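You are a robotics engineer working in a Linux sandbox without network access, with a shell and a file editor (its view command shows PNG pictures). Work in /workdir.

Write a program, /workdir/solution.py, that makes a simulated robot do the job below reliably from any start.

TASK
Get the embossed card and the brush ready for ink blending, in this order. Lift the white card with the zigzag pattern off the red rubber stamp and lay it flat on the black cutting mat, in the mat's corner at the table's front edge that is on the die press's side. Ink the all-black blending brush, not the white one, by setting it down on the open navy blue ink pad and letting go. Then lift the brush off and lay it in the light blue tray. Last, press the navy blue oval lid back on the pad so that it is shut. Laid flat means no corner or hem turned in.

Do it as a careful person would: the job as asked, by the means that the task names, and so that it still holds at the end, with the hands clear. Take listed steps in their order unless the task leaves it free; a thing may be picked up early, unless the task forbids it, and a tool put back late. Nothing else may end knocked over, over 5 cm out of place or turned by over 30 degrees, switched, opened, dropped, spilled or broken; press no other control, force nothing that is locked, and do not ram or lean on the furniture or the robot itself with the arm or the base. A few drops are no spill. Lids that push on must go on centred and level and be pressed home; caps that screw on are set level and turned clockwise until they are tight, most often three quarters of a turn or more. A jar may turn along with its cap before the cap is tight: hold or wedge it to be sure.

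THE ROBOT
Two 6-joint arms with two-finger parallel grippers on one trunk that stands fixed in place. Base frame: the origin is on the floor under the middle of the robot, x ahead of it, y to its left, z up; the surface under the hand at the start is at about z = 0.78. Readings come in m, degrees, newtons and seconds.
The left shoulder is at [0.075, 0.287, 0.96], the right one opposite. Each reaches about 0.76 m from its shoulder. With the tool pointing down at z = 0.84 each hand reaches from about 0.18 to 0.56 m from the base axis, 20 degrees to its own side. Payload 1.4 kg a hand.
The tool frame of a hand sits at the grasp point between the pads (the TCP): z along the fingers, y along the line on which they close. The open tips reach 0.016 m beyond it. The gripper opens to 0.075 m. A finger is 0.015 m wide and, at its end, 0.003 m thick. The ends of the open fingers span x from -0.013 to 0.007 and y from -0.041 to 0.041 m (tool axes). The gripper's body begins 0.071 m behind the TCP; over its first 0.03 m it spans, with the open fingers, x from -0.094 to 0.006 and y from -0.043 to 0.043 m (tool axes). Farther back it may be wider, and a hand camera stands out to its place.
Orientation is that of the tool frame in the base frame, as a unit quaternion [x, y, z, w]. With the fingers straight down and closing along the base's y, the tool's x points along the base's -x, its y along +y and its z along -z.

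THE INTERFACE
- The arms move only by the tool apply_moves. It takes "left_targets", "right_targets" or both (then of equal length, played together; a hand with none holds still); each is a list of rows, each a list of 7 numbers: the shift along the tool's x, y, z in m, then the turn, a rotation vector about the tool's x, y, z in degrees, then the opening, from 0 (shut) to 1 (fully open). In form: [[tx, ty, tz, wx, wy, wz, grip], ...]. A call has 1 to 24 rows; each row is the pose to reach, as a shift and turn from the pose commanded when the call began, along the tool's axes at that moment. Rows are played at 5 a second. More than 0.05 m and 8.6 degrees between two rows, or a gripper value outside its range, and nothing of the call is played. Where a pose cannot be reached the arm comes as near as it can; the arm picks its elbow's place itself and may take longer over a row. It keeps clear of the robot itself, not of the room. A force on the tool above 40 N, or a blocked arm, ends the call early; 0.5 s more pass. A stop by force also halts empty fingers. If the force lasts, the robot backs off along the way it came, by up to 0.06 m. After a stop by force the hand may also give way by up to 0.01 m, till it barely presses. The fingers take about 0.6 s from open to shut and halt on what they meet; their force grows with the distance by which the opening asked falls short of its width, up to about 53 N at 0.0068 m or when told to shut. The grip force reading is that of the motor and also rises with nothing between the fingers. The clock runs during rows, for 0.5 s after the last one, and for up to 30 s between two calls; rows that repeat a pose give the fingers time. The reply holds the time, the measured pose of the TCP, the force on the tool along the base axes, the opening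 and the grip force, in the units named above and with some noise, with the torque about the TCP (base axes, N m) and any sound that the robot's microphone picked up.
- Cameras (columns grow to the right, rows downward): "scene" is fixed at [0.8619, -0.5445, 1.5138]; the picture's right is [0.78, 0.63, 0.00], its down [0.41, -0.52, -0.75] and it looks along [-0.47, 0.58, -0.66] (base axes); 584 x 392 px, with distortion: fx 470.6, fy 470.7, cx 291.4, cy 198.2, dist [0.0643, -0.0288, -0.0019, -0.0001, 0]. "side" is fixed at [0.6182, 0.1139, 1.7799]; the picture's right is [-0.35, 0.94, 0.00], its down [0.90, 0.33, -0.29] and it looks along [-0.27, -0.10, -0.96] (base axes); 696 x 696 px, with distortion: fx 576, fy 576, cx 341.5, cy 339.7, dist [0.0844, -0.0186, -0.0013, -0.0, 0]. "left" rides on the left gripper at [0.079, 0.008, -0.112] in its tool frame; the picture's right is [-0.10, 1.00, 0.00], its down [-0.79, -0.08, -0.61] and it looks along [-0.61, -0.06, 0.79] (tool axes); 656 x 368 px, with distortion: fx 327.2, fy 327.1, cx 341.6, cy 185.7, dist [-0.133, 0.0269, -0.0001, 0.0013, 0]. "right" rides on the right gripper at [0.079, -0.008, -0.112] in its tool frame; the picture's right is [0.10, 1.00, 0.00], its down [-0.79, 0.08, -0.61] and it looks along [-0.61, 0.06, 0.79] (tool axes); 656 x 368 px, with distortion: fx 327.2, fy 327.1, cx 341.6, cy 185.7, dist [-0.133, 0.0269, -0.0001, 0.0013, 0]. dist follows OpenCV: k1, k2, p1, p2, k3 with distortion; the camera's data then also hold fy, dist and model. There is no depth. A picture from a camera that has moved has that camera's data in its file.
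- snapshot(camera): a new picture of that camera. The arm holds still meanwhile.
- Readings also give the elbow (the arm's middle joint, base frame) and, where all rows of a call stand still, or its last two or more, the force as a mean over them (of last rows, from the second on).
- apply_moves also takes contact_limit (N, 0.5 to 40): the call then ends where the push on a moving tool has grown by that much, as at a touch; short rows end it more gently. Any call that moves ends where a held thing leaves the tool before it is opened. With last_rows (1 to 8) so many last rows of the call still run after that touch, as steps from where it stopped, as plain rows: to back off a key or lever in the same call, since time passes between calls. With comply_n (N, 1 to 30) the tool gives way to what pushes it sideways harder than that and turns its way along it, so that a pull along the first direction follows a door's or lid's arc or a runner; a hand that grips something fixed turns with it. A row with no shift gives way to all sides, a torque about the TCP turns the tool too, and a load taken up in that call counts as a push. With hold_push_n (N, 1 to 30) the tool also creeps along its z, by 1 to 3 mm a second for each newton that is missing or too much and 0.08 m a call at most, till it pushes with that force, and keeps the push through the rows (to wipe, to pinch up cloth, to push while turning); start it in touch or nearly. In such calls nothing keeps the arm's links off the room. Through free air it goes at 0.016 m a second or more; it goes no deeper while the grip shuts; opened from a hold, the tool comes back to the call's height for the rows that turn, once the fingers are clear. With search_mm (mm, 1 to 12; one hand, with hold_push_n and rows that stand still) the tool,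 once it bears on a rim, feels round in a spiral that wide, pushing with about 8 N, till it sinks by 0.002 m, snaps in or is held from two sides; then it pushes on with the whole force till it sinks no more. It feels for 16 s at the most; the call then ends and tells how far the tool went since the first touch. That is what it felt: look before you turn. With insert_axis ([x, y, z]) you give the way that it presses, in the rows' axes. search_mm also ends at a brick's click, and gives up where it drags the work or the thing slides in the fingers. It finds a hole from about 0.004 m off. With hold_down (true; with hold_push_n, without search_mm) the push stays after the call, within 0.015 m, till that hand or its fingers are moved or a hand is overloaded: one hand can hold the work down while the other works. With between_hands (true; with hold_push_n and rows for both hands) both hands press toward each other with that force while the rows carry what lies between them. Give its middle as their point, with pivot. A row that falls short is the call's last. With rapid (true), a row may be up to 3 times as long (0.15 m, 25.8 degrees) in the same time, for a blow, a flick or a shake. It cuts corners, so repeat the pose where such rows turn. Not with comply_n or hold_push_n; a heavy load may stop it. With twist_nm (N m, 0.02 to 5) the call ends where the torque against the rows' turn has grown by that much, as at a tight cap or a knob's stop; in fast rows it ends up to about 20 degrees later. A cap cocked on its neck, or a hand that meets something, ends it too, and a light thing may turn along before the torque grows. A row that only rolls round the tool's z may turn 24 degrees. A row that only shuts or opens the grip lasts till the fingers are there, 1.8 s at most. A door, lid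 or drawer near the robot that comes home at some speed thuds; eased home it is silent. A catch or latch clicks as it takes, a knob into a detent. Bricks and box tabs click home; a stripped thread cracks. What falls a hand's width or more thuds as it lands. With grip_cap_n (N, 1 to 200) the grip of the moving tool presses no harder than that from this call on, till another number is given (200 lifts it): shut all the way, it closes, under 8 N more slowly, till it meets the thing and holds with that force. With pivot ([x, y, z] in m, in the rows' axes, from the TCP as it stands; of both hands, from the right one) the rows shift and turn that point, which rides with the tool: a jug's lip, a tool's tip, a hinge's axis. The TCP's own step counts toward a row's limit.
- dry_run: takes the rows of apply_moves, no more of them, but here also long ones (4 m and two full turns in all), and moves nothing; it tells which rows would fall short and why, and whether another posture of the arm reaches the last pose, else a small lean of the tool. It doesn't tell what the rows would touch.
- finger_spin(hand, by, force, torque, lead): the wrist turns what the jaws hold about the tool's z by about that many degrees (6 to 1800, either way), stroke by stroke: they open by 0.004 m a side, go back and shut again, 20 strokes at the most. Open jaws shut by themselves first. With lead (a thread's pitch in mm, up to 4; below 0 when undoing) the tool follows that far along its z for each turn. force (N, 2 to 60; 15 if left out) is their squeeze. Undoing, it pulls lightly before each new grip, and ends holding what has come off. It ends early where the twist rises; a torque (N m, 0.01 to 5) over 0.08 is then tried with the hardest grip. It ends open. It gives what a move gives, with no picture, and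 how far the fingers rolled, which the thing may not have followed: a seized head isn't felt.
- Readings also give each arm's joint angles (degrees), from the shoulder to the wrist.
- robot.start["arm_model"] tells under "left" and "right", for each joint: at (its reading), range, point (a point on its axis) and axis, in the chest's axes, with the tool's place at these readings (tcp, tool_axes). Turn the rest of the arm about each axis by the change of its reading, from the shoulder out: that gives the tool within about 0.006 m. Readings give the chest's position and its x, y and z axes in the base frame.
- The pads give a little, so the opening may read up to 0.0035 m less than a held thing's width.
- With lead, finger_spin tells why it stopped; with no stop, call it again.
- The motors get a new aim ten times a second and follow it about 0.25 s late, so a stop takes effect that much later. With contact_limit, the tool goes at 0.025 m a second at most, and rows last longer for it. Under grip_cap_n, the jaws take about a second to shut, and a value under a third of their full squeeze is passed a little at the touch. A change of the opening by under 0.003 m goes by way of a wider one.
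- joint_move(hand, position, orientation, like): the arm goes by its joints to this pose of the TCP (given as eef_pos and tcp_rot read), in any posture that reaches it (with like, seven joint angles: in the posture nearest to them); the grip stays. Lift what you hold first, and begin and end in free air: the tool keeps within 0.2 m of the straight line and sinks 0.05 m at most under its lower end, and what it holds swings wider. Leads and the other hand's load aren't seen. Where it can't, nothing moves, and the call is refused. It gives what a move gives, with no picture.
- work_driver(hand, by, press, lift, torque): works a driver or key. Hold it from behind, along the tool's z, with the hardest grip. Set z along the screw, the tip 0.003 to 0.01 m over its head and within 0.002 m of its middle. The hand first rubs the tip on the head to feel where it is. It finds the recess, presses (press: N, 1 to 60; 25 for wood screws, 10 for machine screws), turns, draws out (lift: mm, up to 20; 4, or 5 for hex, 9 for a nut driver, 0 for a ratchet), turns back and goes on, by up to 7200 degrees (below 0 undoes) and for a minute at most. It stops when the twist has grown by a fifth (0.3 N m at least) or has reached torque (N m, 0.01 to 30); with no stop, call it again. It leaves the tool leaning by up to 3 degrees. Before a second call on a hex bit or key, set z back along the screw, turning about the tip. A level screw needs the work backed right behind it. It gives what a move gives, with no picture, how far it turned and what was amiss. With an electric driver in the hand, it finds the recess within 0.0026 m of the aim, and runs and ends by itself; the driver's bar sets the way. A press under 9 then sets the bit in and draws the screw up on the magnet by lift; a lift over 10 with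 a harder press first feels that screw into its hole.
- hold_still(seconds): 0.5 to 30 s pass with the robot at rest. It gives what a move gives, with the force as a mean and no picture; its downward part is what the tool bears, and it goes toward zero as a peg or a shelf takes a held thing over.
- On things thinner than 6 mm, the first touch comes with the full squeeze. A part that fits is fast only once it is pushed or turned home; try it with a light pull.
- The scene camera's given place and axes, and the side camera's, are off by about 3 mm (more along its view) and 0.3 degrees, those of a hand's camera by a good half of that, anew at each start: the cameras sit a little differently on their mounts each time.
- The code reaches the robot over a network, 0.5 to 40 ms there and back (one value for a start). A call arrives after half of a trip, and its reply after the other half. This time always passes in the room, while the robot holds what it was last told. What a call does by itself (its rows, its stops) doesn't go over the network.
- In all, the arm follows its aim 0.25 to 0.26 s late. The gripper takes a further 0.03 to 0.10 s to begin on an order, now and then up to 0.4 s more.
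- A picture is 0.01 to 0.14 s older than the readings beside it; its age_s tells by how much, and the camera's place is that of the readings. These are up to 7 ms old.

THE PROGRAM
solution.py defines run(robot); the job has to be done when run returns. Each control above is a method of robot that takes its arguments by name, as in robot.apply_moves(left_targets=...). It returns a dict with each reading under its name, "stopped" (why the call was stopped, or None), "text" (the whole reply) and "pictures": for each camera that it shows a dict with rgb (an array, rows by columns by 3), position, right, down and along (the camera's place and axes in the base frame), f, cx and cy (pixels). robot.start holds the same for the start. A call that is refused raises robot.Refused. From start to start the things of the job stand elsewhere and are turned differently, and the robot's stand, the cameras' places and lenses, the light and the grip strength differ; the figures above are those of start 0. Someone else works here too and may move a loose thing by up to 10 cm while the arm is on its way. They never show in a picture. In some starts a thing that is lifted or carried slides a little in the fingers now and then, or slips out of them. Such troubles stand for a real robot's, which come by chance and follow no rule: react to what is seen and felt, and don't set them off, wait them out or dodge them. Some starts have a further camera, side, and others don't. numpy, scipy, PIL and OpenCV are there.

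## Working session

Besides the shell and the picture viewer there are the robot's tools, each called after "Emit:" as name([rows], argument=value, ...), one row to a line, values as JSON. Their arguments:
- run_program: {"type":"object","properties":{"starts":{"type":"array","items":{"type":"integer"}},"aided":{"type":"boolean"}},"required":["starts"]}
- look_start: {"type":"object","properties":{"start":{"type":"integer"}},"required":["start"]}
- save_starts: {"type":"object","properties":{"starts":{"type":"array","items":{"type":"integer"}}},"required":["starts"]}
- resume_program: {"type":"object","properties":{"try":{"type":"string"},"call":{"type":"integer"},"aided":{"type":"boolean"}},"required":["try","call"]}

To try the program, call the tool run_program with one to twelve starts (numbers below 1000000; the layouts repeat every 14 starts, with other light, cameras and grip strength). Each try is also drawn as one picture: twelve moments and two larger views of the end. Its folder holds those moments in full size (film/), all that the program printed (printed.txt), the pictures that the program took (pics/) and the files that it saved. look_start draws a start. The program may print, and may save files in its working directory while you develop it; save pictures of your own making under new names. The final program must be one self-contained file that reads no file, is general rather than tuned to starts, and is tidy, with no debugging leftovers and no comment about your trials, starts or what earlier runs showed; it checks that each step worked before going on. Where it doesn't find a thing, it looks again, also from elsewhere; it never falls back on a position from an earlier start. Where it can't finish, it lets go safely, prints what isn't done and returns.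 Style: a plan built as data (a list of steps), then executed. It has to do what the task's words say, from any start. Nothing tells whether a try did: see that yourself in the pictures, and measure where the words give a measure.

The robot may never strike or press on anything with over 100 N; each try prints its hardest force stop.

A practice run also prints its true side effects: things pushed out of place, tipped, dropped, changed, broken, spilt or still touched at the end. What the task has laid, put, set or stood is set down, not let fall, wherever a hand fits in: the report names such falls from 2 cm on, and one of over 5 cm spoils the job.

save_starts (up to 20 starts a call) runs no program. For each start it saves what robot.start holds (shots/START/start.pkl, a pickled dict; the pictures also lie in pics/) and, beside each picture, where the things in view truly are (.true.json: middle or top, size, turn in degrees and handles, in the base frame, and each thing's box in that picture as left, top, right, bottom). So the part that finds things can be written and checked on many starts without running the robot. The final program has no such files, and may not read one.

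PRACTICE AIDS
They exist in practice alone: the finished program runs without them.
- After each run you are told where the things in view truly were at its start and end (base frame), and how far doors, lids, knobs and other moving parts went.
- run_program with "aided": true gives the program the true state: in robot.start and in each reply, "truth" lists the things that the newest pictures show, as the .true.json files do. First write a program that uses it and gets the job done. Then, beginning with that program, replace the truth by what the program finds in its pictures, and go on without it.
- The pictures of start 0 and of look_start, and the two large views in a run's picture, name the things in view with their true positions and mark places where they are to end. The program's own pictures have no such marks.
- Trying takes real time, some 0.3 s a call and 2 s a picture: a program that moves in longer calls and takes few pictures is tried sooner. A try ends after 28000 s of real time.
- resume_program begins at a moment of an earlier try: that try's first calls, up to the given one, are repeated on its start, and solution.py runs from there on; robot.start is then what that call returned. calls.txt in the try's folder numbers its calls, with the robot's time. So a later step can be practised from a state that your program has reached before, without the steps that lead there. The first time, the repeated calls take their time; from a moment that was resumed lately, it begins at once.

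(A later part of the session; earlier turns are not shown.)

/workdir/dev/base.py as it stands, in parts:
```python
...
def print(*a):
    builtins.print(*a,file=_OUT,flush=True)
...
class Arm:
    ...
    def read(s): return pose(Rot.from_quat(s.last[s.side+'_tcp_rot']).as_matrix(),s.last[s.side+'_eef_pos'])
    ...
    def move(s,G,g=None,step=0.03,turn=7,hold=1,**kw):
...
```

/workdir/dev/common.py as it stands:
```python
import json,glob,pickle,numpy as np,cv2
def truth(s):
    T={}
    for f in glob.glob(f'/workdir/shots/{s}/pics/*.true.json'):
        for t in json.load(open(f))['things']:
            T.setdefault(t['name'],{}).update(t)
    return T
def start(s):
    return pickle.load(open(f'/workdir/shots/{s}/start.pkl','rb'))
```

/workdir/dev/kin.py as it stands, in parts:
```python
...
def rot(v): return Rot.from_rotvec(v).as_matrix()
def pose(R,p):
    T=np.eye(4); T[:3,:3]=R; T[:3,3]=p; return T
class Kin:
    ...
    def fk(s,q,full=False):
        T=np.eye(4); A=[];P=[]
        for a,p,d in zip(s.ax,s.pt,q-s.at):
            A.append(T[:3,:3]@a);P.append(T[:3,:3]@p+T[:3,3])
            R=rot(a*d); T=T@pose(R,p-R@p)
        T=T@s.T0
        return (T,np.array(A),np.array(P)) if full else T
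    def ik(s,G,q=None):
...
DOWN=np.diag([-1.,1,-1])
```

```bash
cd /workdir/dev; cat > t4.py <<'EOF'
from common import *; from grid import *
import sys
from scipy.optimize import least_squares
np.set_printoptions(suppress=True,linewidth=200)
def grav(k,q):
    T,A,P=k.fk(q,True)
    com=[(1,(P[1]+P[2])/2,1.2),(2,(P[2]+P[3])/2,0.9),(3,(P[3]+P[4])/2,0.45),(4,P[5],0.4),(5,T[:3,:3]@[-.035,0,-.09]+T[:3,3],0.6)]
    return np.array([sum(A[j]@np.cross(c-P[j],[0,0,-9.81*m]) for i,c,m in com if i>=j) for j in range(6)])
for run in ['002_start0','003_start1','003_start3','003_start4']:
  st,out=pickle.load(open(f'../runs/{run}/grid.pkl','rb'))
  for side in ('left','right'):
    k=Kin(st,side); D=[(q,T,x,sd,M,grav(k,q)) for s,q,T,x,sd,sc,M in out if s==side and .36<sc<.95 and abs(x[5])<.2]
    for flex in (0,1):
      def pred(p,q,g):
        T=k.fk(q);U=pose(np.eye(3),p[6:9])@k.fk(q+p[:6]+flex*g*p[15:21])@pose(rot(p[12:15]),p[9:12])
        return np.r_[U[:3,3]-T[:3,3],Rot.from_matrix(U[:3,:3]@T[:3,:3].T).as_rotvec()]
      def rs(p):
        R=np.array([pred(p,q,g)-x for q,T,x,sd,M,g in D]); R[:,:2]-=np.round(R[:,:2]/PITCH)*PITCH; return R
      def res(p,S): return np.r_[(rs(p)/S).ravel(),p/np.r_[[.05]*6,.02,.02,.005,[.002]*3,[.003]*3,[.01]*6]]
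      p=least_squares(res,np.zeros(21),args=(np.r_[1,1,.0005,[.002]*3],)).x
      p[6:8]-=np.angle(np.exp(2j*np.pi*rs(p)[:,:2]/PITCH).sum(0))*PITCH/2/np.pi
      p=least_squares(res,p,args=(np.r_[[.0005]*3,[.002]*3],),loss='soft_l1',f_scale=2).x
      R=rs(p)*np.r_[[1000]*3,[57.3]*3]
      print(run[-1],side[0],len(D),np.degrees(p[:6]).round(1),(p[6:12]*1000).round(1),np.degrees(p[12:15]).round(1),np.degrees(p[16:]).round(2) if flex else '','rms',np.sqrt((R**2).mean(0)).round(2))
EOF
python3 t4.py
```

```text
0 l 11 [-0.   0.2 -0.4 -1.2  0.   4.9] [ 6.5  4.1 -2.5  1.8 -0.1 -1.6] [-0.1 -0.  -0. ]  rms [0.81 1.04 0.9  0.17 0.25 0.27]
0 l 11 [-0.  -2.1  1.7 -1.4  0.1  4.9] [ 8.4  3.3 -3.   1.7 -0.   0.1] [-0.1  0.  -0. ] [ 0.15 -0.25  0.46  0.54  0.04] rms [0.58 1.03 0.76 0.15 0.14 0.27]
0 r 12 [-0.3 -0.5  0.6  0.9 -0.5 -2. ] [ 6.   2.  -4.1 -0.4 -0.2 -2.2] [-0.1 -0.1 -0. ]  rms [0.34 0.89 0.4  0.15 0.35 0.15]
0 r 12 [-0.3 -1.6  1.8  0.6 -0.4 -2.1] [-6.4  2.3 -3.7 -0.4 -0.2 -0.3] [-0.1 -0.1 -0. ] [ 0.07 -0.19  0.59 -0.13  0.17] rms [0.3  0.9  0.34 0.2  0.13 0.14]
1 l 11 [ 0.2  0.1 -0.5  5.   0.7  2.3] [ 5.3  1.9 -7.9 -0.1  0.1 -3.8] [-0.  -0.1 -0. ]  rms [0.64 0.88 0.88 0.13 0.32 0.23]
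1 l 11 [ 0.3 -2.2  0.8  4.7  0.7  2.4] [ 7.2  1.5 -6.7 -0.3  0.1 -0.9] [-0. -0. -0.] [ 0.16 -0.08  0.55  0.61  0.04] rms [0.43 0.9  0.66 0.1  0.15 0.21]
1 r 14 [-0.2 -0.2 -0.   1.8 -0.6  2.5] [ 6.5 -1.6 -5.   0.7 -0.2 -1.4] [ 0.  -0.1  0. ]  rms [0.44 0.89 0.52 0.05 0.32 0.15]
1 r 14 [-0.3 -1.3  1.2  1.7 -0.5  2.4] [ 7.3 -1.2 -4.7  0.6 -0.3  0.6] [-0.  -0.1  0. ] [ 0.08 -0.19  0.58 -0.28  0.2 ] rms [0.34 0.87 0.39 0.08 0.11 0.15]
3 l 11 [-0.1  0.2 -0.6 -1.1 -0.3 -1.2] [ 5.4  1.5 -3.4  2.8 -0.9 -2.6] [ 0.  -0.1  0. ]  rms [1.11 0.81 0.83 0.15 0.27 0.22]
3 l 11 [-0.  -2.6  1.1 -1.4 -0.3 -1.2] [ 7.4  0.6 -3.3  2.6 -0.8 -0.2] [0. 0. 0.] [ 0.19 -0.13  0.41  0.44  0.05] rms [0.76 0.83 0.54 0.13 0.12 0.21]
3 r 14 [ 0.1 -0.4  0.6  3.1  0.1  3.7] [ 2.4 -2.  -5.4  2.   0.  -3.1] [-0.2 -0.1  0. ]  rms [0.29 0.96 0.76 0.08 0.38 0.14]
3 r 14 [ 0.1 -1.2  1.4  2.9  0.1  3.6] [ 2.6 -1.6 -3.6  1.9  0.  -0.6] [-0.2 -0.1  0. ] [ 0.05 -0.11  0.63 -0.39  0.17] rms [0.28 0.94 0.67 0.11 0.16 0.14]
4 l 9 [ 0.8  0.1 -0.1 -0.9  2.9  2.2] [ 9.  -0.8 -2.1  1.1  0.5 -2.6] [ 0. -0. -0.]  rms [0.48 0.78 0.65 0.19 0.19 0.22]
4 l 9 [ 0.8 -0.9  1.2 -1.1  3.   2.3] [ 9.3 -0.8 -1.5  1.1  0.6 -0.8] [ 0.  0. -0.] [ 0.06 -0.22  0.58  0.15  0.06] rms [0.4  0.83 0.52 0.14 0.1  0.21]
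4 r 12 [ 0.4 -0.2  0.5  3.6  2.   1.6] [ 4.3  2.2 -5.4 -0.8  0.5 -0.7] [-0.1  0.1  0. ]  rms [0.46 0.81 0.62 0.1  0.4  0.16]
4 r 12 [ 0.4 -1.2  1.9  3.4  2.   1.6] [ 4.4  2.7 -4.6 -0.8  0.6  1.7] [-0.2  0.1  0. ] [ 0.07 -0.25  0.74 -0.55  0.14] rms [0.39 0.8  0.44 0.11 0.15 0.17]
```

```bash
cd /workdir/dev; cat > e2.py <<'EOF'
def run(robot):
    np.set_printoptions(suppress=True,linewidth=200)
    L=Arm(robot,'left'); k=L.kin
    G=pose(DOWN,[0.42,0.25,0.86]); L.move(G); q,_=k.ik(G)
    rng=np.random.default_rng(0); D=[]
    def rq(): return np.radians(np.array(L.last['left_joint angles'])[J])
    for i in range(60):
        dq=np.radians(rng.normal(size=6)*(0.5 if i<40 else 2)); 
        q=q+dq-0.1*(q-k.ik(G)[0]); L.move(k.fk(q),hold=i%3); D.append((q,rq(),L.read(),i%3))
        if i%10==0:
            L.last=robot.hold_still(seconds=2); D.append((q,rq(),L.read(),9))
    pickle.dump((robot.start,D),open('d.pkl','wb'))
    print('CONTACT')
    G=pose(DOWN,[0.36,0.3,0.82]); L.move(G,0.0)
    for z in np.arange(0.81,0.755,-0.003):
        G[2,3]=z; L.move(G.copy(),hold=0)
    G[2,3]=0.84; L.move(G.copy())
    G[2,3]=0.77; L.move(G.copy(),contact_limit=4,step=0.005)
    L.move(L.cmd.copy()); L.move(L.cmd.copy())
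    L.last=robot.apply_moves(left_targets=[[0,0,0,0,0,0,0]]*15,hold_push_n=20); print(L.last['text'][:330], L.last['stopped'])
    L.last=robot.apply_moves(left_targets=[[0,0,0,0,0,0,0]]*2); print(L.last['text'][:130])
    L.last=robot.apply_moves(left_targets=[[0,0,-0.04,0,0,0,0]]*2); print(L.last['text'][:130])
    r=robot.dry_run(left_targets=[[0,0,0,0,0,0,0],[-0.5,0,0,0,0,0,0]]); print(r)
    r=robot.dry_run(left_targets=[[0,0,0,0,0,0,0]]); print(r)
EOF
cat kin.py base.py e2.py > ../solution.py
```

```text
(no output)
```

Emit:
run_program(starts=[1], aided=true)

```text
start 1: the program ran to its end; ended at 102 s after 96 calls; force stops 0; side effects: none; picture: runs/004_start1/film.png
truly, at the start (base frame, m): zigzag card middle [0.742, 0.069, 0.789], its own corners [[0.654, 0.069, 0.789], [0.72, -0.016, 0.788], [0.831, 0.07, 0.789], [0.764, 0.155, 0.789]], 100% lying open; near left corner of the cutting mat top [0.555, 0.105, 0.782], turned -90.0 degrees; blending brush middle [0.245, 0.132, 0.792], turned -43.0 degrees; ink pad middle [0.401, -0.035, 0.787], turned 96.0 degrees; powder tray top [0.332, -0.323, 0.783], turned -167.0 degrees; ink pad lid middle [0.26, -0.1, 0.786], turned -90.0 degrees; powder tray middle [0.332, -0.323, 0.791], turned -167.0 degrees; heat tool switch middle [0.517, -0.178, 0.838], slid to 0.0 (shut 0.0, open 0.01); heat tool middle [0.546, -0.122, 0.808], turned 62.0 degrees; heat tool stand middle [0.543, -0.129, 0.793], turned to -0.0 degrees (shut 0.0, open 80.0); clear press plate middle [0.485, 0.318, 0.781], turned -88.0 degrees; opal powder jar middle [0.675, -0.218, 0.799], turned -152.0 degrees
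truly, at the end (base frame, m): zigzag card middle [0.742, 0.069, 0.789], its own corners [[0.654, 0.069, 0.789], [0.72, -0.016, 0.788], [0.831, 0.07, 0.789], [0.764, 0.155, 0.789]], 100% lying open; near left corner of the cutting mat top [0.555, 0.105, 0.782], turned -90.0 degrees; blending brush middle [0.245, 0.132, 0.792], turned -43.0 degrees; ink pad middle [0.401, -0.035, 0.787], turned 96.0 degrees; powder tray top [0.332, -0.323, 0.783], turned -167.0 degrees; clear press plate middle [0.485, 0.318, 0.781], turned -88.0 degrees; ink pad lid middle [0.26, -0.1, 0.786], turned -90.0 degrees; card offcut middle [0.54, 0.448, 0.78], its own corners [[0.491, 0.448, 0.78], [0.497, 0.425, 0.78], [0.589, 0.448, 0.78], [0.583, 0.471, 0.78]], 100% lying open; powder tray middle [0.332, -0.323, 0.791], turned -167.0 degrees; heat tool switch middle [0.517, -0.178, 0.838], slid to 0.0 (shut 0.0, open 0.01); die storage board middle [0.672, 0.312, 0.781], turned -92.0 degrees; heat tool middle [0.546, -0.122, 0.808], turned 62.0 degrees; lattice cover die middle [0.674, 0.312, 0.782], turned -94.0 degrees; heat tool stand middle [0.543, -0.129, 0.793], turned to -0.0 degrees (shut 0.0, open 80.0); press bed middle [0.605, 0.62, 0.825], slid to 0.0 (shut 0.0, open 0.27); rubber background stamp middle [0.727, 0.122, 0.785], turned -83.0 degrees
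truly, parts that move: heat tool switch slides from 0 (shut) to 10 (open) mm: 0 at the start, 0 to 0 on the way, 0 at the end; heat tool stand turns from 0 (shut) to 80 (open) degrees: -0 at the start, -0 to -0 on the way, -0 at the end; die press crank turns from 0 (shut) to 1432 (open) degrees: 0 at the start, 0 to 0 on the way, 0 at the end; press bed slides from 0 (shut) to 270 (open) mm: 0 at the start, 0 to 0 on the way, 0 at the end
```

```bash
cd /workdir/dev; R=$(ls -d ../runs/* | tail -1); sed -n '/CONTACT/,$p' $R/out.txt | grep -v '^right_\|^chest\|elbow' | cut -c1-700; python3 -c "
from common import *; from kin import *
np.set_printoptions(suppress=True,linewidth=200)
st,D=pickle.load(open('$R/d.pkl','rb')); k=Kin(st,'left')
C=np.degrees([d[0] for d in D]);Q=np.degrees([d[1] for d in D])
for j in range(6):
    best=min((np.std(np.clip(Q[:-1,j],C[1:,j]+b-d,C[1:,j]+b+d)-Q[1:,j]),d,b) for d in np.arange(0,1.2,.02) for b in (0,))
    print(j,np.round(best,2),(Q-C)[:,j].min().round(2),(Q-C)[:,j].max().round(2))
for i,d in enumerate(D):
    if d[3]==9: print((Q-C)[i-1].round(2),(Q-C)[i].round(2),((d[2]-D[i-1][2])[:3,3]*1000).round(1))
"
```

```text
CONTACT
left t 76.2 p [0.3601 0.2982 0.8188] err [ 0.1 -1.8 -1.2] [-0.5  0.3  0.2] F [3.7, -0.4, -0.3] w 0.0 []
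left t 76.9 p [0.36   0.2981 0.8188] err [ 0.  -1.9  8.8] [-0.5  0.3  0.2] F [3.6, 0.6, -1.3] w 0.0 []
left t 77.6 p [0.36   0.2985 0.8169] err [ 0.  -1.5  9.9] [-0.5  0.2  0.2] F [2.1, 0.2, -0.5] w 0.0 []
left t 78.3 p [0.3608 0.2976 0.8153] err [ 0.8 -2.4 11.3] [-0.5 -0.1  0.1] F [-1.1, 0.6, 1.8] w 0.0 []
left t 79.0 p [0.3611 0.2981 0.8134] err [ 1.1 -1.9 12.4] [-0.3 -0.5  0.1] F [0.7, -0.4, 1.3] w 0.0 []
left t 79.8 p [0.3617 0.2983 0.8119] err [ 1.7 -1.7 13.9] [-0.5 -0.7  0.1] F [0.5, 0.7, 2.5] w 0.0 []
left t 80.5 p [0.3622 0.2984 0.8087] err [ 2.2 -1.6 13.7] [-0.3 -0.8  0.1] F [0.3, -0.7, 3.0] w 0.0 []
left t 81.2 p [0.3615 0.2984 0.8061] err [ 1.5 -1.6 14.1] [-0.3 -0.8  0.1] F [-2.7, -0.4, 2.4] w 0.0 []
left t 81.9 p [0.3618 0.2984 0.8031] err [ 1.8 -1.6 14.1] [-0.5 -0.7  0.1] F [-0.7, 0.4, 3.2] w 0.0 []
left t 82.7 p [0.3624 0.2983 0.7998] err [ 2.4 -1.7 13.8] [-0.5 -0.8  0.1] F [0.0, -1.0, 2.4] w 0.0 []
left t 83.4 p [0.3623 0.2982 0.797 ] err [ 2.3 -1.8 14. ] [-0.5 -0.8  0.1] F [-0.6, 0.1, 0.9] w 0.0 []
left t 84.1 p [0.362  0.2987 0.7947] err [ 2.  -1.3 14.7] [-0.5 -0.9  0.1] F [-0.7, -0.2, 4.6] w 0.0 []
left t 84.8 p [0.3622 0.2985 0.7943] err [ 2.2 -1.5 17.3] [-0.5 -0.9  0.1] F [-1.8, 0.0, 4.6] w 0.0 []
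left t 85.5 p [0.3624 0.2985 0.7942] err [ 2.4 -1.5 20.2] [-0.5 -0.9  0.1] F [-2.2, 0.5, 6.8] w 0.0 []
left t 86.3 p [0.3624 0.2988 0.794 ] err [ 2.4 -1.2 23. ] [-0.3 -1.   0.1] F [-1.3, -1.2, 8.1] w 0.0 []
left t 87.0 p [0.3624 0.2986 0.7937] err [ 2.4 -1.4 25.7] [-0.3 -0.9  0.1] F [-1.9, -0.4, 9.1] w 0.0 []
left t 87.7 p [0.3625 0.2985 0.7932] err [ 2.5 -1.5 28.2] [-0.3 -0.8  0.1] F [-4.7, -0.7, 10.0] w 0.0 []
left t 88.4 p [0.3626 0.2985 0.7929] err [ 2.6 -1.5 30.9] [-0.3 -0.9  0.1] F [-1.6, -0.3, 12.9] w 0.0 []
left t 89.1 p [0.3624 0.2981 0.7924] err [ 2.4 -1.9 33.4] [-0.3 -0.8  0. ] F [-2.8, -0.4, 16.4] w 0.0 []
left t 89.9 p [0.3624 0.2985 0.7924] err [ 2.4 -1.5 36.4] [-0.3 -0.8  0.1] F [-3.1, -0.3, 16.9] w 0.0 []
left t 91.2 p [0.356  0.2984 0.8458] err [-4.  -1.6  5.8] [-0.5  0.5  0.1] F [-1.4, -0.5, -0.6] w 0.0 []
STOP time_s: 94.5
left_eef_pos: [0.3607, 0.2985, 0.7956]
left_tcp_rot: [-0.001, 1.0, -0.004, 0.004]
left_contact_force: [-0.1, 0.0, 0.4]
left_torque: [-0.02, 0.0, 0.03]
left_width: 0.0
left_finger_force: 36.2
left_joint angles: [0.1, 28.2, 0.0, 113.8, 37.5, 89.6, 0.1]
left joints allow a turn about the tool's z of: [120.0, -120.0]
stopped in row 14 (left hand): the force on the tool changed by as much as was asked; the commanded pose now lies on the row's line, as far along as the tool got
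left t 94.5 p [0.3607 0.2985 0.7956] err [ 0.7 -1.5 25.6] [-0.5 -0.5  0.1] F [-0.1, 0.0, 0.4] w 0.0 []
left t 95.4 p [0.3604 0.2984 0.7956] err [-0.3 -0.1  0. ] [-0.   0.1 -0. ] F [0.0, 0.3, 0.3] w 0.0 []
left t 96.3 p [0.3604 0.2984 0.7955] err [-0.3 -0.1 -0.1] [-0.   0.1 -0. ] F [-0.2, -1.6, 1.0] w 0.0 []
time_s: 99.8
left_eef_pos: [0.3621, 0.2989, 0.7914]
left_tcp_rot: [-0.001, 1.0, -0.004, 0.004]
left_contact_force: [-3.1, 0.2, 21.1]
left_mean force: [-2.8, -0.11, 16.68]
left_torque: [0.02, 0.08, 0.0]
left_width: 0.0
left_finger_force: 36.0
left_joint angles: [0.0, 29.0, 0.0, 113.7, 36.8, 89.6, 0.1]
time_s: 100.8
left_eef_pos: [0.3621, 0.2989, 0.7914]
left_tcp_rot: [-0.001, 1.0, -0.004, 0.004]
left_contact_force: [-2.6, 0.3, 20
time_s: 101.7
left_eef_pos: [0.3566, 0.2981, 0.7965]
left_tcp_rot: [0.0, 1.0, -0.004, -0.007]
left_contact_force: [3.6, -1.0, -0.4
{'stopped': None, 'text': "left hand would fall short: row 2 (row 2: the arm can't take that pose from this posture; short by 0.314 m and 0.0 degrees; no clear posture reaches the last pose from here)", 'left hand would fall short': "row 2 (row 2: the arm can't take that pose from this posture; short by 0.314 m and 0.0 degrees; no clear posture reaches the last pose from here)", 'truth': [{'name': 'zigzag card', 'centre': [0.742, 0.069, 0.789], 'corners': [[0.831, 0.07, 0.789], [0.764, 0.155, 0.789], [0.654, 0.069, 0.789], [0.72, -0.016, 0.788]], 'top_z': 0.789, 'own_corners': [[0.654, 0.069, 0.789], [0.72, -0.016, 0.788], [0.831, 0.07, 0.789], [0.764, 0.155, 0.789]], 'lies_open': 1.0}, {'na
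{'stopped': None, 'text': 'every row is in reach', 'every row is in reach': '', 'truth': [{'name': 'zigzag card', 'centre': [0.742, 0.069, 0.789], 'corners': [[0.831, 0.07, 0.789], [0.764, 0.155, 0.789], [0.654, 0.069, 0.789], [0.72, -0.016, 0.788]], 'top_z': 0.789, 'own_corners': [[0.654, 0.069, 0.789], [0.72, -0.016, 0.788], [0.831, 0.07, 0.789], [0.764, 0.155, 0.789]], 'lies_open': 1.0}, {'name': 'near left corner of the cutting mat', 'top': [0.555, 0.105, 0.782], 'size': [0.18, 0.15], 'yaw': -90.0}, {'name': 'blending brush', 'centre': [0.245, 0.132, 0.792], 'size': [0.153, 0.035, 0.026], 'yaw': -43.0, 'tilt': 0, 'foot_top_z': [0.779, 0.805]}, {'name': 'ink pad', 'centre': [0.401, -0.035
0 [0.1  0.16 0.  ] -0.33 0.43
1 [0.14 0.7  0.  ] -0.91 1.41
2 [0.21 0.26 0.  ] -0.79 0.66
3 [0.17 0.16 0.  ] -0.43 0.52
4 [0.1  0.22 0.  ] -0.48 0.49
5 [0.12 0.24 0.  ] -0.43 0.62
[ 0.03 -0.38  0.29 -0.01  0.17 -0.1 ] [ 0.03 -0.38  0.29 -0.01  0.17 -0.1 ] [0.2 0.1 0. ]
[ 0.17  0.16 -0.79  0.34  0.    0.18] [ 0.17  0.16 -0.69  0.34  0.    0.18] [-0.1  0.1  0. ]
[-0.21  0.12  0.15  0.32 -0.16  0.33] [-0.21  0.12  0.15  0.32 -0.16  0.33] [ 0.1 -0.1  0.1]
[-0.15  0.64  0.01 -0.35  0.   -0.04] [-0.05  0.64  0.01 -0.35  0.    0.06] [ 0.  -0.8  0. ]
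[-0.17  0.55 -0.22  0.03 -0.19 -0.08] [-0.17  0.55 -0.22 -0.07 -0.19 -0.08] [-0.1 -0.1  0.1]
[-0.2  -0.91  0.15 -0.2  -0.14  0.06] [-0.2  -0.91  0.15 -0.2  -0.14  0.06] [-0.1  0.2 -0.2]
```

```bash
mkdir -p /workdir/src; cd /workdir/src; cat > a_head.py <<'EOF'
"""Lay the card in the mat's corner, ink the black brush, put it in the tray, shut the ink pad.

The fixed cameras give the rough layout. Each arm measures its own reading error against the
cutting mat's grid, and every grasp and placement is aimed and checked with the hand's camera.
Lengths are in metres and angles in radians, in the base frame, unless a name says otherwise.
"""
import cv2
import numpy as np
from scipy import ndimage
from scipy.optimize import least_squares
from scipy.spatial.transform import Rotation

DEG = np.pi / 180

TABLE_Z = 0.78
MAT_Z = TABLE_Z + 0.002
MAT_SIZE = (0.470, 0.622)
GRID_PITCH = 0.0127

FULL_OPENING = 0.075
TIP = 0.016                             # how far the fingertips reach beyond the TCP
DOWN = np.diag([-1.0, 1.0, -1.0])       # fingers down, closing along the base's y


class StepFailed(Exception):
    """This attempt at a step did not work; the step may be tried again."""


# ---------------------------------------------------------------------------- geometry

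def rot(vector):
    return cv2.Rodrigues(np.asarray(vector, float))[0]


def rot_z(angle):
    return rot([0, 0, angle])


def rotvec(matrix):
    return Rotation.from_matrix(matrix).as_rotvec()


def pose(turn=np.eye(3), place=(0, 0, 0)):
    T = np.eye(4)
    T[:3, :3], T[:3, 3] = turn, place
    return T


def shift(x=0.0, y=0.0, z=0.0):
    return pose(place=(x, y, z))


def flat(x, y, z, yaw):
    return pose(rot_z(yaw), (x, y, z))


def nudge(change):
    return pose(rot(change[3:]), change[:3])


def inverse(T):
    return pose(T[:3, :3].T, -T[:3, :3].T @ T[:3, 3])


def apply(T, points):
    return np.asarray(points, float) @ T[:3, :3].T + T[:3, 3]


def difference(A, B):
    """Shift and turn, along the base's axes, that take pose B to pose A."""
    return np.r_[A[:3, 3] - B[:3, 3], rotvec(A[:3, :3] @ B[:3, :3].T)]


def between(A, B, part):
    step = difference(B, A) * part
    return pose(rot(step[3:]) @ A[:3, :3], A[:3, 3] + step[:3])


def yaw_of(T):
    return np.arctan2(T[1, 0], T[0, 0])


def wrap(value, period=2 * np.pi):
    return (value + period / 2) % period - period / 2


def apart(A, B):
    return np.linalg.norm(A[:2, 3] - B[:2, 3])


def box(xs, ys, zs):
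    return np.array([[x, y, z] for x in xs for y in ys for z in zs], float)


EOF
cat > b_view.py <<'EOF'
# ---------------------------------------------------------------------------- pictures

class View:
    """A picture with its camera's pose, and a mask of the pixels that the robot leaves free."""

    def __init__(self, picture):
        self.rgb = np.ascontiguousarray(picture["rgb"])
        self.focal = picture["f"]
        self.matrix = np.array([[picture["f"], 0, picture["cx"]],
                                [0, picture.get("fy", picture["f"]), picture["cy"]], [0, 0, 1.0]])
        self.dist = np.array(picture.get("dist", np.zeros(5)), float)
        axes = np.array([picture["right"], picture["down"], picture["along"]]).T
        self.pose = pose(Rotation.from_matrix(axes).as_matrix(), picture["position"])
        self.free = np.ones(self.rgb.shape[:2], bool)

    def project(self, points):
        local = apply(inverse(self.pose), points)
        depth = np.maximum(local[..., 2], 1e-3)
        x, y = local[..., 0] / depth, local[..., 1] / depth
        r = np.minimum(x * x + y * y, 2.5)
        k1, k2, p1, p2, k3 = self.dist
        gain = 1 + r * (k1 + r * (k2 + r * k3))
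        bent = np.stack([x * gain + 2 * p1 * x * y + p2 * (r + 2 * x * x),
                         y * gain + 2 * p2 * x * y + p1 * (r + 2 * y * y)], -1)
        return np.clip(bent * np.diag(self.matrix)[:2] + self.matrix[:2, 2], -5000, 5000)

    def rays(self, pixels):
        pixels = np.asarray(pixels, float).reshape(-1, 1, 2)
        ideal = cv2.undistortPointsIter(pixels, self.matrix, self.dist, None, None, (3, 30, 1e-8))
        return np.c_[ideal.reshape(-1, 2), np.ones(len(pixels))]

    def sample(self, pixels):
        """Colours at a 2-D array of pixels, and whether each of them shows the room."""
        pixels = np.asarray(pixels, np.float32)
        colour = cv2.remap(self.rgb.astype(np.float32), pixels, None, cv2.INTER_LINEAR,
                           borderMode=cv2.BORDER_REPLICATE)
        return colour, cv2.remap(self.free.astype(np.uint8), pixels, None, cv2.INTER_NEAREST) > 0

    def hide(self, solids=(), balls=(), margin=1):
        """Mark convex solids and (centre, radius) balls as standing in front of the room."""
        hidden = np.zeros(self.free.shape, np.uint8)
        for corners in solids:
            cv2.fillConvexPoly(hidden, cv2.convexHull(self.project(corners).astype(np.int32)), 1)
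        for centre, radius in balls:
            x, y, depth = apply(inverse(self.pose), centre)
            if depth > 0.03 and np.hypot(x, y) < 1.55 * depth:
                u, v = self.project(centre)
                cv2.circle(hidden, (int(u), int(v)), int(radius * self.focal / depth), 1, -1)
        self.free &= cv2.dilate(hidden, np.ones((2 * margin + 1,) * 2, np.uint8)) == 0


def on_level(camera, rays, z):
    """Where rays of a camera with this pose meet the level z."""
    way = rays @ camera[:3, :3].T
    return camera[:2, 3] + way[:, :2] * ((z - camera[2, 3]) / np.minimum(way[:, 2], -1e-3))[:, None]


def bright_lines(view):
    """Rays to points on thin bright lines, and to points one pixel farther along those lines."""
    grey = view.rgb.astype(np.float32).mean(2)
    smooth, gx, gy, xx, xy, yy = (ndimage.gaussian_filter(grey, 1.1, order=order) for order in
                                  ((0, 0), (0, 1), (1, 0), (0, 2), (1, 1), (2, 0)))
    spread = np.hypot((xx - yy) / 2, xy)
    across, along = (xx + yy) / 2 - spread, (xx + yy) / 2 + spread
    angle = 0.5 * np.arctan2(2 * xy, xx - yy)
    offset = (gx * np.sin(angle) - gy * np.cos(angle)) / np.minimum(across, -1e-6)
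    ground = cv2.morphologyEx(smooth, cv2.MORPH_OPEN, np.ones((9, 9), np.uint8))
    crest = (ndimage.binary_erosion(view.free, iterations=3) & (np.abs(offset) < 0.6)
             & (-across > np.maximum(1.2, 0.025 * ground)) & (np.abs(along) < -0.5 * across))
    rows, columns = np.nonzero(crest)
    if not len(rows):
        return np.zeros((0, 3)), np.zeros((0, 3))
    cos, sin, offset = np.cos(angle[crest]), np.sin(angle[crest]), offset[crest]
    pixels = np.c_[columns - offset * sin, rows + offset * cos]
    return view.rays(pixels), view.rays(pixels + np.c_[cos, sin])


def locate_on_grid(view, mat):
    """The camera's pose in the mat's frame, up to whole squares, and its covariance; or None."""
    guess = inverse(mat) @ view.pose
    rays, ahead = bright_lines(view)
    spots = on_level(guess, rays, 0)
    pixel = (((spots - guess[:2, 3]) ** 2).sum(1) + guess[2, 3] ** 2) / guess[2, 3] / view.focal
    keep = (pixel < 0.0028) & (np.abs(spots) < np.array(MAT_SIZE) / 2).all(1)
    if keep.sum() < 600:
        return None
    rays, spots, pixel = rays[keep], spots[keep], pixel[keep]
    run = on_level(guess, ahead[keep], 0) - spots
    angle = np.arctan2(run[:, 1], run[:, 0])
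    square = np.exp(4j * angle)
    prior = np.array([0.05, 0.05, 0.02, 0.1, 0.1, 0.1]) ** -2

    def grow(seed):
        reach = np.linalg.norm(spots - seed, axis=1)
        yaw = np.angle(square[reach < 0.03].sum()) / 4
        family = (np.abs(np.cos(angle - yaw)) > np.sqrt(0.5)).astype(int)
        first = shift(*seed) @ pose(rot_z(-yaw)) @ shift(*-seed) @ guess
        place = np.zeros(len(rays))
        for f in (0, 1):
            waves = np.array([[m * np.cos(a), m * np.sin(a)] for m in np.linspace(0.8, 1.25, 16)
                              for a in yaw + (90 * f + np.arange(-8, 9, 2)) * DEG])
            near = spots[(reach < 0.03) & (family == f)] - seed
            echo = np.exp(2j * np.pi / GRID_PITCH * near @ waves.T).sum(0)
            best = np.abs(echo).argmax()
            phase = np.angle(echo[best]) * GRID_PITCH / (2 * np.pi)
            place[family == f] = ((spots[family == f] - seed) @ waves[best]
                                  + seed[f] - wrap(seed[f] + phase, GRID_PITCH))

        def camera(x):
            return pose(rot(x[3:]) @ first[:3, :3], first[:3, 3] + x[:3])

        def places(x):
            return on_level(camera(x), rays, 0)[np.arange(len(rays)), family]

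        x = np.zeros(6)
        for radius in (0.03, 0.03, 0.04, 0.05, 0.06, 0.08, 0.1, 0.12, 0.15, 0.2, 0.3, 0.5, 0.5):
            miss = wrap(place, GRID_PITCH)
            weight = ((reach < radius) * (np.cos(4 * (angle - yaw)) > 0.4)
                      / (1 + (miss / 0.0008) ** 2) ** 2 / pixel ** 2)
            for _ in range(2):
                now = places(x)
                slope = np.stack([(places(x + e) - now) / 1e-5 for e in np.eye(6) * 1e-5], 1)
                normal = slope.T @ (slope * weight[:, None]) + np.diag(prior)
                x = x + np.linalg.solve(normal, slope.T @ (weight * (place - miss - now)) - prior * x)
            place = places(x)
        on_line = np.cos(2 * np.pi * place / GRID_PITCH)
        quality = min(on_line[family == f].sum() / ((family == f).sum() + 50) for f in (0, 1))
        sane = abs(x[2]) < 0.05 and np.abs(x[3:]).max() < 14 * DEG and abs(yaw) < 16 * DEG
        return quality * sane, camera(x), np.linalg.inv(normal)

    seeds = spots[::len(spots) // 60]
    votes = [abs((square * np.sqrt(pixel))[np.linalg.norm(spots - s, axis=1) < 0.03].sum())
             for s in seeds]
    quality, camera, covariance = max(map(grow, seeds[np.argsort(votes)[-4:]]), key=lambda g: g[0])
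    return (camera, covariance) if quality > 0.4 else None


EOF
cat > d_arm.py <<'EOF'
# ---------------------------------------------------------------------------- arms

JOINTS = [0, 1, 3, 4, 5, 6]                             # the listed joints that really turn
LINK_MASSES = np.array([1.2, 0.9, 0.45, 0.4, 0.6])      # rough, for the sag under gravity
USUAL_SAG = np.array([0, 0.06, 0.06, 0.5, 0.3, 0.1]) * DEG
FRICTION_LAG = np.array([0.15, 0.7, 0.3, 0.15, 0.2, 0.22]) * DEG
LONGEST_LEAD = np.array([1.0, 3.5, 2.0, 1.5, 1.2, 1.2]) * DEG

# The unknowns of an arm's reading error, and how large each is expected to be.
OFFSET, SAG, DRIFT, MOUNT, GRID = (slice(0, 6), slice(6, 12), slice(12, 15), slice(15, 18),
                                   slice(18, 21))
ERROR_SIZE = np.r_[np.array([0.4, 0.6, 0.6, 4, 4, 4]) * DEG,
                   np.array([0.01, 0.05, 0.1, 0.2, 0.3, 0.2]) * DEG,
                   [0.003] * 3, [0.0015] * 3, 0.02, 0.02, 0.5 * DEG]


def hand_solids(opening):
    """The gripper as convex solids in the tool frame: body, finger carriages and fingers."""
    half = opening / 2
    solids = [box((-0.094, 0.006), (-0.046, 0.046), (-0.062, -0.09))]
    for s in (-1, 1):
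        solids.append(box((-0.08, 0.005), (-s * 0.04, s * (half + 0.022)), (-0.056, -0.07)))
        solids.append(np.vstack([box((-0.005, 0.005), (s * half, s * (half + 0.003)), (TIP,)),
                                 box((-0.075, 0.005), (s * half, s * (half + 0.023)),
                                     (-0.048, -0.07))]))
    return solids


class Arm:
    """One arm. Goals are true poses; the reading error is taken out on the way to the motors."""

    def __init__(self, body, side):
        self.body, self.side = body, side
        start = body.robot.start
        model = start["arm_model"][side]
        chest = pose(np.array(start["chest axes"]).T, start["chest position"])
        axes = np.array(model["axis"])[JOINTS] @ chest[:3, :3].T
        self.axes = axes / np.linalg.norm(axes, axis=1, keepdims=True)
        self.pivots = apply(chest, np.array(model["point"])[JOINTS])
        self.home = np.array(model["at"])[JOINTS] * DEG
        self.limits = np.array(model["range"])[JOINTS].T * DEG + [[5 * DEG], [-5 * DEG]]
        self.limits[0, 2] = 24 * DEG        # keeps the elbow bent
        tool_axes = Rotation.from_matrix(np.array(model["tool_axes"]).T).as_matrix()
        self.home_tool = chest @ pose(tool_axes, model["tcp"])
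        self.shoulder = self.pivots[0]
        self.outward = np.sign(self.shoulder[1])
        self.mount = None
        self.error = np.zeros(len(ERROR_SIZE))
        self.sightings = []
        self.command = self.read_pose()
        self.lead = np.zeros(6)
        self.opening = self.reading("width")

    # ---- kinematics

    def chain(self, q):
        """The tool's pose, the joints' axes and a point on each axis at joint angles q."""
        T, axes, pivots = np.eye(4), [], []
        for axis, pivot, angle in zip(self.axes, self.pivots, q - self.home):
            axes.append(T[:3, :3] @ axis)
            pivots.append(apply(T, pivot))
            turn = rot(axis * angle)
            T = T @ pose(turn, pivot - turn @ pivot)
        return T @ self.home_tool, np.array(axes), np.array(pivots)

    def bent(self, q, error):
        """The angles that the joints truly have when the motors read q."""
        tool, axes, pivots = self.chain(q)
        centres = np.vstack([(pivots[1:5] + pivots[2:6]) / 2, apply(tool, [-0.035, 0, -0.09])])
        borne = np.triu(np.ones((6, 5)), -1) * LINK_MASSES
        moment = borne @ centres - borne.sum(1, keepdims=True) * pivots
        torque = 9.81 * (axes[:, 1] * moment[:, 0] - axes[:, 0] * moment[:, 1])
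        return q + error[OFFSET] + (USUAL_SAG + error[SAG]) * torque

    def drift(self, error):
        """The shift that keeps the fingertips within millimetres of their first reading."""
        astray = self.chain(self.bent(self.home, error))[0][:3, 3] - self.home_tool[:3, 3]
        return shift(*(error[DRIFT] - astray))

    def solve(self, goal, q=None):
        """The motor angles that bring the tool truly to a pose, or None if it is out of reach."""
        goal = inverse(self.drift(self.error)) @ goal
        if q is None:
            heading = self.heading(goal[:3, 3])
            q = np.array([heading * self.axes[0, 2], 0.6, 1.5, 0.8, np.pi / 2, 0])
            tool, axes, _ = self.chain(q)
            q[5] = difference(goal, tool)[3:] @ axes[5]
        for _ in range(25):
            tool, axes, pivots = self.chain(self.bent(q, self.error))
            miss = difference(goal, tool) * [1, 1, 1, 0.2, 0.2, 0.2]
            if np.linalg.norm(miss) < 5e-5:
                return q
            slope = np.vstack([np.cross(axes, tool[:3, 3] - pivots).T, 0.2 * axes.T])
            step = np.linalg.solve(slope.T @ slope + 1e-5 * np.eye(6), slope.T @ miss)
            q = np.clip(q + step * min(1, 0.5 / np.abs(step).max()), *self.limits)
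        return None

    def heading(self, point):
        return np.arctan2(point[1] - self.shoulder[1], point[0] - self.shoulder[0])

    def distance(self, point):
        return np.hypot(point[1] - self.shoulder[1], point[0] - self.shoulder[0])

    # ---- readings

    def reading(self, name):
        return self.body.readings[f"{self.side}_{name}"]

    def read_pose(self):
        return pose(Rotation.from_quat(self.reading("tcp_rot")).as_matrix(), self.reading("eef_pos"))

    def joints(self):
        """The motor angles, sharpened with the finer reading of the tool's place."""
        q = np.array(self.reading("joint angles"))[JOINTS] * DEG
        tool, axes, pivots = self.chain(q)
        slope = np.cross(axes, tool[:3, 3] - pivots).T
        return q + np.linalg.pinv(slope, 0.02) @ (self.reading("eef_pos") - tool[:3, 3])

    def tool(self):
        """The best estimate of the tool's true pose."""
        return self.drift(self.error) @ self.chain(self.bent(self.joints(), self.error))[0]

    def balls(self):
        """The arm as a chain of (centre, radius) balls."""
        tool, _, p = self.chain(self.bent(self.joints(), self.error))
        hand = apply(tool, [[-0.044, 0, -0.08], [-0.044, -0.03, -0.06], [-0.044, 0.03, -0.06],
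                            [-0.03, -0.04, -0.04], [0, -0.04, 0], [-0.03, 0.04, -0.04], [0, 0.04, 0],
                            [-0.03, 0, -0.13], [0.085, 0, -0.12], [0, 0, 0]])
        links = [(p[0] - [0, 0, 0.05], p[1], 0.07), (p[1], p[2], 0.065), (p[2], p[3], 0.075),
                 (p[3], p[4], 0.06), (p[3], hand[0], 0.055), (hand[1], hand[2], 0.06),
                 (hand[3], hand[4], 0.025), (hand[5], hand[6], 0.025), (hand[7], hand[8], 0.025),
                 (hand[0], hand[9], 0.025)]
        return [(centre, radius) for a, b, radius in links for centre in np.linspace(a, b, 10)]

    # ---- seeing

    def look(self, mat=None):
        """A picture from the hand; where it shows the mat's grid, the error model learns from it."""
        view = View(self.body.robot.snapshot(camera=self.side)["pictures"][self.side])
        q = self.joints()
        if self.mount is None:
            self.mount = inverse(self.chain(q)[0]) @ view.pose
        view.pose = self.tool() @ self.camera()
        view.hide([apply(self.tool(), s) for s in hand_solids(self.reading("width"))],
                  self.body.other(self).balls(), margin=5)
        sighting = None if mat is None else locate_on_grid(view, mat)
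        if sighting:
            self.learn(q, mat, *sighting)
            view.pose = self.tool() @ self.camera()
        return view

    def camera(self):
        """The camera's pose in the tool frame."""
        return shift(*self.error[MOUNT]) @ self.mount

    def learn(self, q, mat, camera, covariance):
        """Refit the reading error to all sightings of the grid so far."""
        play = np.diag(np.r_[0.0008, 0.0008, 0.0005, [0.15 * DEG] * 3] ** 2)
        self.sightings.append((q, camera, np.linalg.inv(np.linalg.cholesky(covariance + play))))

        def misses(error):
            to_grid = flat(*error[GRID][:2], 0, error[GRID][2]) @ inverse(mat) @ self.drift(error)
            mount = shift(*error[MOUNT]) @ self.mount
            return np.array([difference(to_grid @ self.chain(self.bent(angles, error))[0] @ mount, seen)
                             for angles, seen, _ in self.sightings])

        def residuals(error, squares):
            miss = misses(error)
            miss[:, :2] = 0 if squares is None else miss[:, :2] - squares
            scaled = np.concatenate([s[2] @ m for s, m in zip(self.sightings, miss)])
            return np.r_[scaled / (1 + (scaled / 3) ** 2) ** 0.25, error / ERROR_SIZE]

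        error = self.error.copy()
        if len(self.sightings) <= 3:
            error = least_squares(residuals, error, x_scale=ERROR_SIZE, args=(None,), max_nfev=12).x
            phase = np.angle(np.exp(2j * np.pi * misses(error)[:, :2] / GRID_PITCH).sum(0))
            error[GRID][:2] -= phase * GRID_PITCH / (2 * np.pi)
        squares = np.round(misses(error)[:, :2] / GRID_PITCH) * GRID_PITCH
        self.error = least_squares(residuals, error, x_scale=ERROR_SIZE, args=(squares,), max_nfev=8).x

    # ---- moving

    def play(self, commands, **options):
        """Send poses, as the motors read them, with the present opening."""
        for first in range(0, len(commands), 24):
            part = commands[first:first + 24]
            steps = [inverse(self.command) @ T for T in part]
            grip = float(np.clip(self.opening / FULL_OPENING, 0, 1))
            rows = [[*S[:3, 3].tolist(), *(rotvec(S[:3, :3]) / DEG).tolist(), grip] for S in steps]
            reply = self.body.note(self.body.robot.apply_moves(**{f"{self.side}_targets": rows},
                                                               **options))
            self.command = part[-1]
            if reply["stopped"]:
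                self.command, self.lead = self.read_pose(), np.zeros(6)
                raise StepFailed(f"the {self.side} arm stopped: {reply['stopped']}")

    def aim(self, goal):
        q = self.solve(goal, self.joints())
        q = self.solve(goal) if q is None else q
        if q is None:
            raise StepFailed(f"the {self.side} arm cannot reach {np.round(goal[:3, 3], 3)}")
        return q

    def line_to(self, command, pace, least=1):
        step = difference(command, self.command)
        count = max(least, np.linalg.norm(step[:3]) / pace, np.linalg.norm(step[3:]) / (4 * pace))
        count = int(np.ceil(count))
        return [between(self.command, command, (i + 1) / count) for i in range(count)]

    def move(self, *goals, pace=0.02):
        """Go in straight lines, without minding the few millimetres that friction leaves."""
        for goal in goals:
            self.lead = np.zeros(6)
            self.play(self.line_to(self.chain(self.aim(goal))[0], pace))

    def swing(self, goal, pace=0.03):
        """Go a long way joint by joint, changing height evenly."""
        start, end = self.joints(), self.aim(goal)
        path = [self.chain(q)[0] for q in np.linspace(start, end, 61)]
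        for T, z in zip(path, np.linspace(path[0][2, 3], path[-1][2, 3], 61)):
            T[2, 3] = max(T[2, 3], z)
        commands, last = [], self.command
        for T, following in zip(path, path[1:]):
            step = difference(following, last)
            if np.linalg.norm(step[:3]) > pace or np.linalg.norm(step[3:]) > 4 * pace:
                commands.append(T)
                last = T
        self.lead = np.zeros(6)
        self.play(commands + [path[-1]] * 2)

    def settle(self, goal, within=0.0007, tries=7):
        """Creep onto a pose by leading each joint by what its friction holds back."""
        target = self.aim(goal)
        for attempt in range(tries):
            miss = target - self.joints()
            way = np.sign(miss) * (np.abs(miss) > 0.06 * DEG)
            lead = self.lead + (miss if attempt else 0)
            lead = np.where(way * lead < FRICTION_LAG, way * FRICTION_LAG, lead)
            self.lead = np.clip(np.where(way == 0, self.lead, lead), -LONGEST_LEAD, LONGEST_LEAD)
            self.play(self.line_to(self.chain(target + self.lead)[0], 0.005, least=2))
            left = difference(goal, self.tool())
            TRACE('  settle', attempt, (left[:3] * 1000).round(1), (left[3:] / DEG).round(1), (self.lead / DEG).round(2), self.reading('contact_force'))
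            if np.abs(left[:3]).max() < within and np.abs(left[3:]).max() < 10 * within:
                return True
        return False

    def grip(self, opening, **options):
        self.opening = opening
        self.play([self.command] * 3, **options)
        return self.reading("width")

    def park(self):
        """Draw the hand aside, out of the cameras' and the other arm's way."""
        turn = rot_z(self.outward * 55 * DEG)
        goal = pose(turn @ DOWN, np.r_[self.shoulder[:2], TABLE_Z + 0.19] + turn @ [0.2, 0, 0])
        if apart(goal, self.tool()) > 0.03:
            self.swing(goal)


class Body:
    """The robot: its newest readings, its two arms and its fixed cameras."""

    def __init__(self, robot):
        self.robot = robot
        self.readings = dict(robot.start)
        self.arms = [Arm(self, "left"), Arm(self, "right")]
        self.cameras = [name for name in ("side", "scene") if name in robot.start["pictures"]]

    def note(self, reply):
        self.readings.update(reply)
        return reply

    def other(self, arm):
        return self.arms[arm is self.arms[0]]

    def overview(self):
        views = [View(self.robot.snapshot(camera=name)["pictures"][name]) for name in self.cameras]
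        for view in views:
            view.hide(balls=[ball for arm in self.arms for ball in arm.balls()])
        return views


EOF
cat > z_dbg.py <<'EOF'


import pickle, builtins
np.set_printoptions(suppress=True, linewidth=200, precision=4)
_OUT = open('out.txt', 'w')
_N = [0]
def TRACE(*a):
    builtins.print(f'[{_N[0]}]', *a, file=_OUT, flush=True)
class _Spy:
    def __init__(s, r): s._r = r; s.start = r.start; s.Refused = r.Refused; s.truth = {}; s._t(r.start)
    def _t(s, r):
        for t in r.get('truth', []):
            if t['name'] == 'blending brush' and t['centre'][0] > 0.6 and t['centre'][1] < -0.2: continue
            s.truth.setdefault(t['name'], {}).update(t)
    def __getattr__(s, n):
        f = getattr(s._r, n)
        def g(**k):
            r = f(**k); _N[0] += 1; s._t(r)
            if n != 'snapshot':
                x = [l for l in r['text'].split('\n') if not l.startswith(('time_s', 'left_', 'right_', 'chest', 'left joints', 'right joints'))]
                if x: TRACE('REPLY', r.get('time_s'), x)
            return r
        return g
def _save(v, tag, arm=None):
    d = dict(rgb=v.rgb, focal=v.focal, matrix=v.matrix, dist=v.dist, pose=v.pose, free=np.packbits(v.free), truth={k: dict(t) for k, t in SPY.truth.items()})
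    if arm: d.update(tool=arm.tool(), width=arm.reading('width'), error=arm.error, mount=arm.mount)
    d['rgb'] = cv2.imencode('.png', v.rgb)[1]
    pickle.dump(d, open(f'v{_N[0]:03d}_{tag}.pkl', 'wb'))
_look = Arm.look
def _l(self, *a, **k):
    n = len(self.sightings); before = self.tool()
    v = _look(self, *a, **k); _save(v, self.side, self)
    d = difference(self.tool(), before)
    TRACE('look', self.side, self.tool()[:3, 3].round(4), *(('grid', (d[:3] * 1000).round(1), (d[3:] / DEG).round(2), 'off', (self.error[OFFSET] / DEG).round(1), 'mnt', (self.error[MOUNT] * 1000).round(1)) if len(self.sightings) > n else ()))
    return v
Arm.look = _l
_ov = Body.overview
def _o(self):
    vs = _ov(self)
    for v, n in zip(vs, self.cameras): _save(v, n)
    return vs
Body.overview = _o
_run = run
def run(robot):
    global SPY
    SPY = _Spy(robot)
    try:
        _run(SPY)
    except Exception:
        import traceback; TRACE(traceback.format_exc()); raise
EOF
cat > ../dev/e3.py <<'EOF'
def scoop_turn(heading, slope, roll):
    return rot_z(heading) @ rot([0, slope - np.pi / 2, 0]) @ DOWN @ rot_z(roll)
def run(robot):
    body = Body(robot); L, R = body.arms
    mat = flat(0.706, -0.102, MAT_Z, 0)
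    R.park()
    for p, tilt, roll in [((0.48, 0.15, 0.90), 85, 0), ((0.5, 0.14, 0.89), 80, -60), ((0.56, 0.14, 0.89), 60, 0), ((0.62, 0.09, 0.89), 40, 90)]:
        L.swing(pose(scoop_turn(L.heading(p), tilt * DEG, roll * DEG), p)); L.look(mat)
    w = 0.024; L.grip(w)
    heading = 5 * DEG; slope = 30 * DEG
    Rr = scoop_turn(heading, slope, np.pi / 2); low = -np.sign(Rr[2, 1])
    tip = np.array([0, low * (w / 2 + 0.003), TIP]); fw = rot_z(heading)[:, 0]
    edge = np.array([0.6915, 0.0207, MAT_Z])
    at = lambda d, z: pose(Rr, edge + d * fw + [0, 0, z] - Rr @ tip)
    def show(tag):
        L.look(mat); TRACE(tag, 'tip', ((apply(L.tool(), tip) - edge) * 1000).round(1), L.reading('width'), SPY.truth['zigzag card']['own_corners'])
    L.swing(at(-0.02, 0.05)); show('above')
    L.settle(at(-0.015, 0.015)); show('low')
    L.settle(at(-0.012, 0.001)); show('down')
    pickle.dump((L.error, L.mount, L.command, L.lead), open('state.pkl', 'wb'))
    for d in (-0.004, 0.003, 0.008, 0.013):
        L.settle(at(d, 0.0005), tries=3); show(f'in {d}')
    body.overview()
    L.grip(0); show('shut')
    L.move(at(0.013, 0.03), pace=0.008); show('up1')
    L.move(at(0.013, 0.07), pace=0.008); show('up2'); body.overview()
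    L.move(at(0.013, 0.10), pace=0.008); show('up3'); body.overview()
EOF
cat a_head.py b_view.py d_arm.py ../dev/e3.py z_dbg.py > ../solution.py; python3 -m pyflakes ../solution.py 2>&1 | head -3
cat > ../dev/sheet.py <<'EOF'
import sys,glob,cv2,numpy as np,os
run=sys.argv[1]; cols=int(sys.argv[2]); W=int(sys.argv[3]); pats=sys.argv[4:]
run=sorted(glob.glob(f'/workdir/runs/{run}*'))[-1]
fs=[f for p in pats for f in sorted(glob.glob(f'{run}/pics/{p}*.png'))]
H=W*368//656; ims=[]
for f in fs:
    im=cv2.imread(f); k=min(W/im.shape[1],H/im.shape[0]); im=cv2.resize(im,None,fx=k,fy=k,interpolation=cv2.INTER_AREA)[:H,:W]; c=np.zeros((H,W,3),np.uint8); c[:im.shape[0],:im.shape[1]]=im
    cv2.putText(c,os.path.basename(f)[:-4],(3,H-6),0,0.5,(0,255,255),1); ims.append(c)
while len(ims)%cols: ims.append(ims[0]*0)
cv2.imwrite('/workdir/dev/t.png',np.vstack([np.hstack(ims[i:i+cols]) for i in range(0,len(ims),cols)]))
EOF
```

```text
python3.13: No module named pyflakes
```

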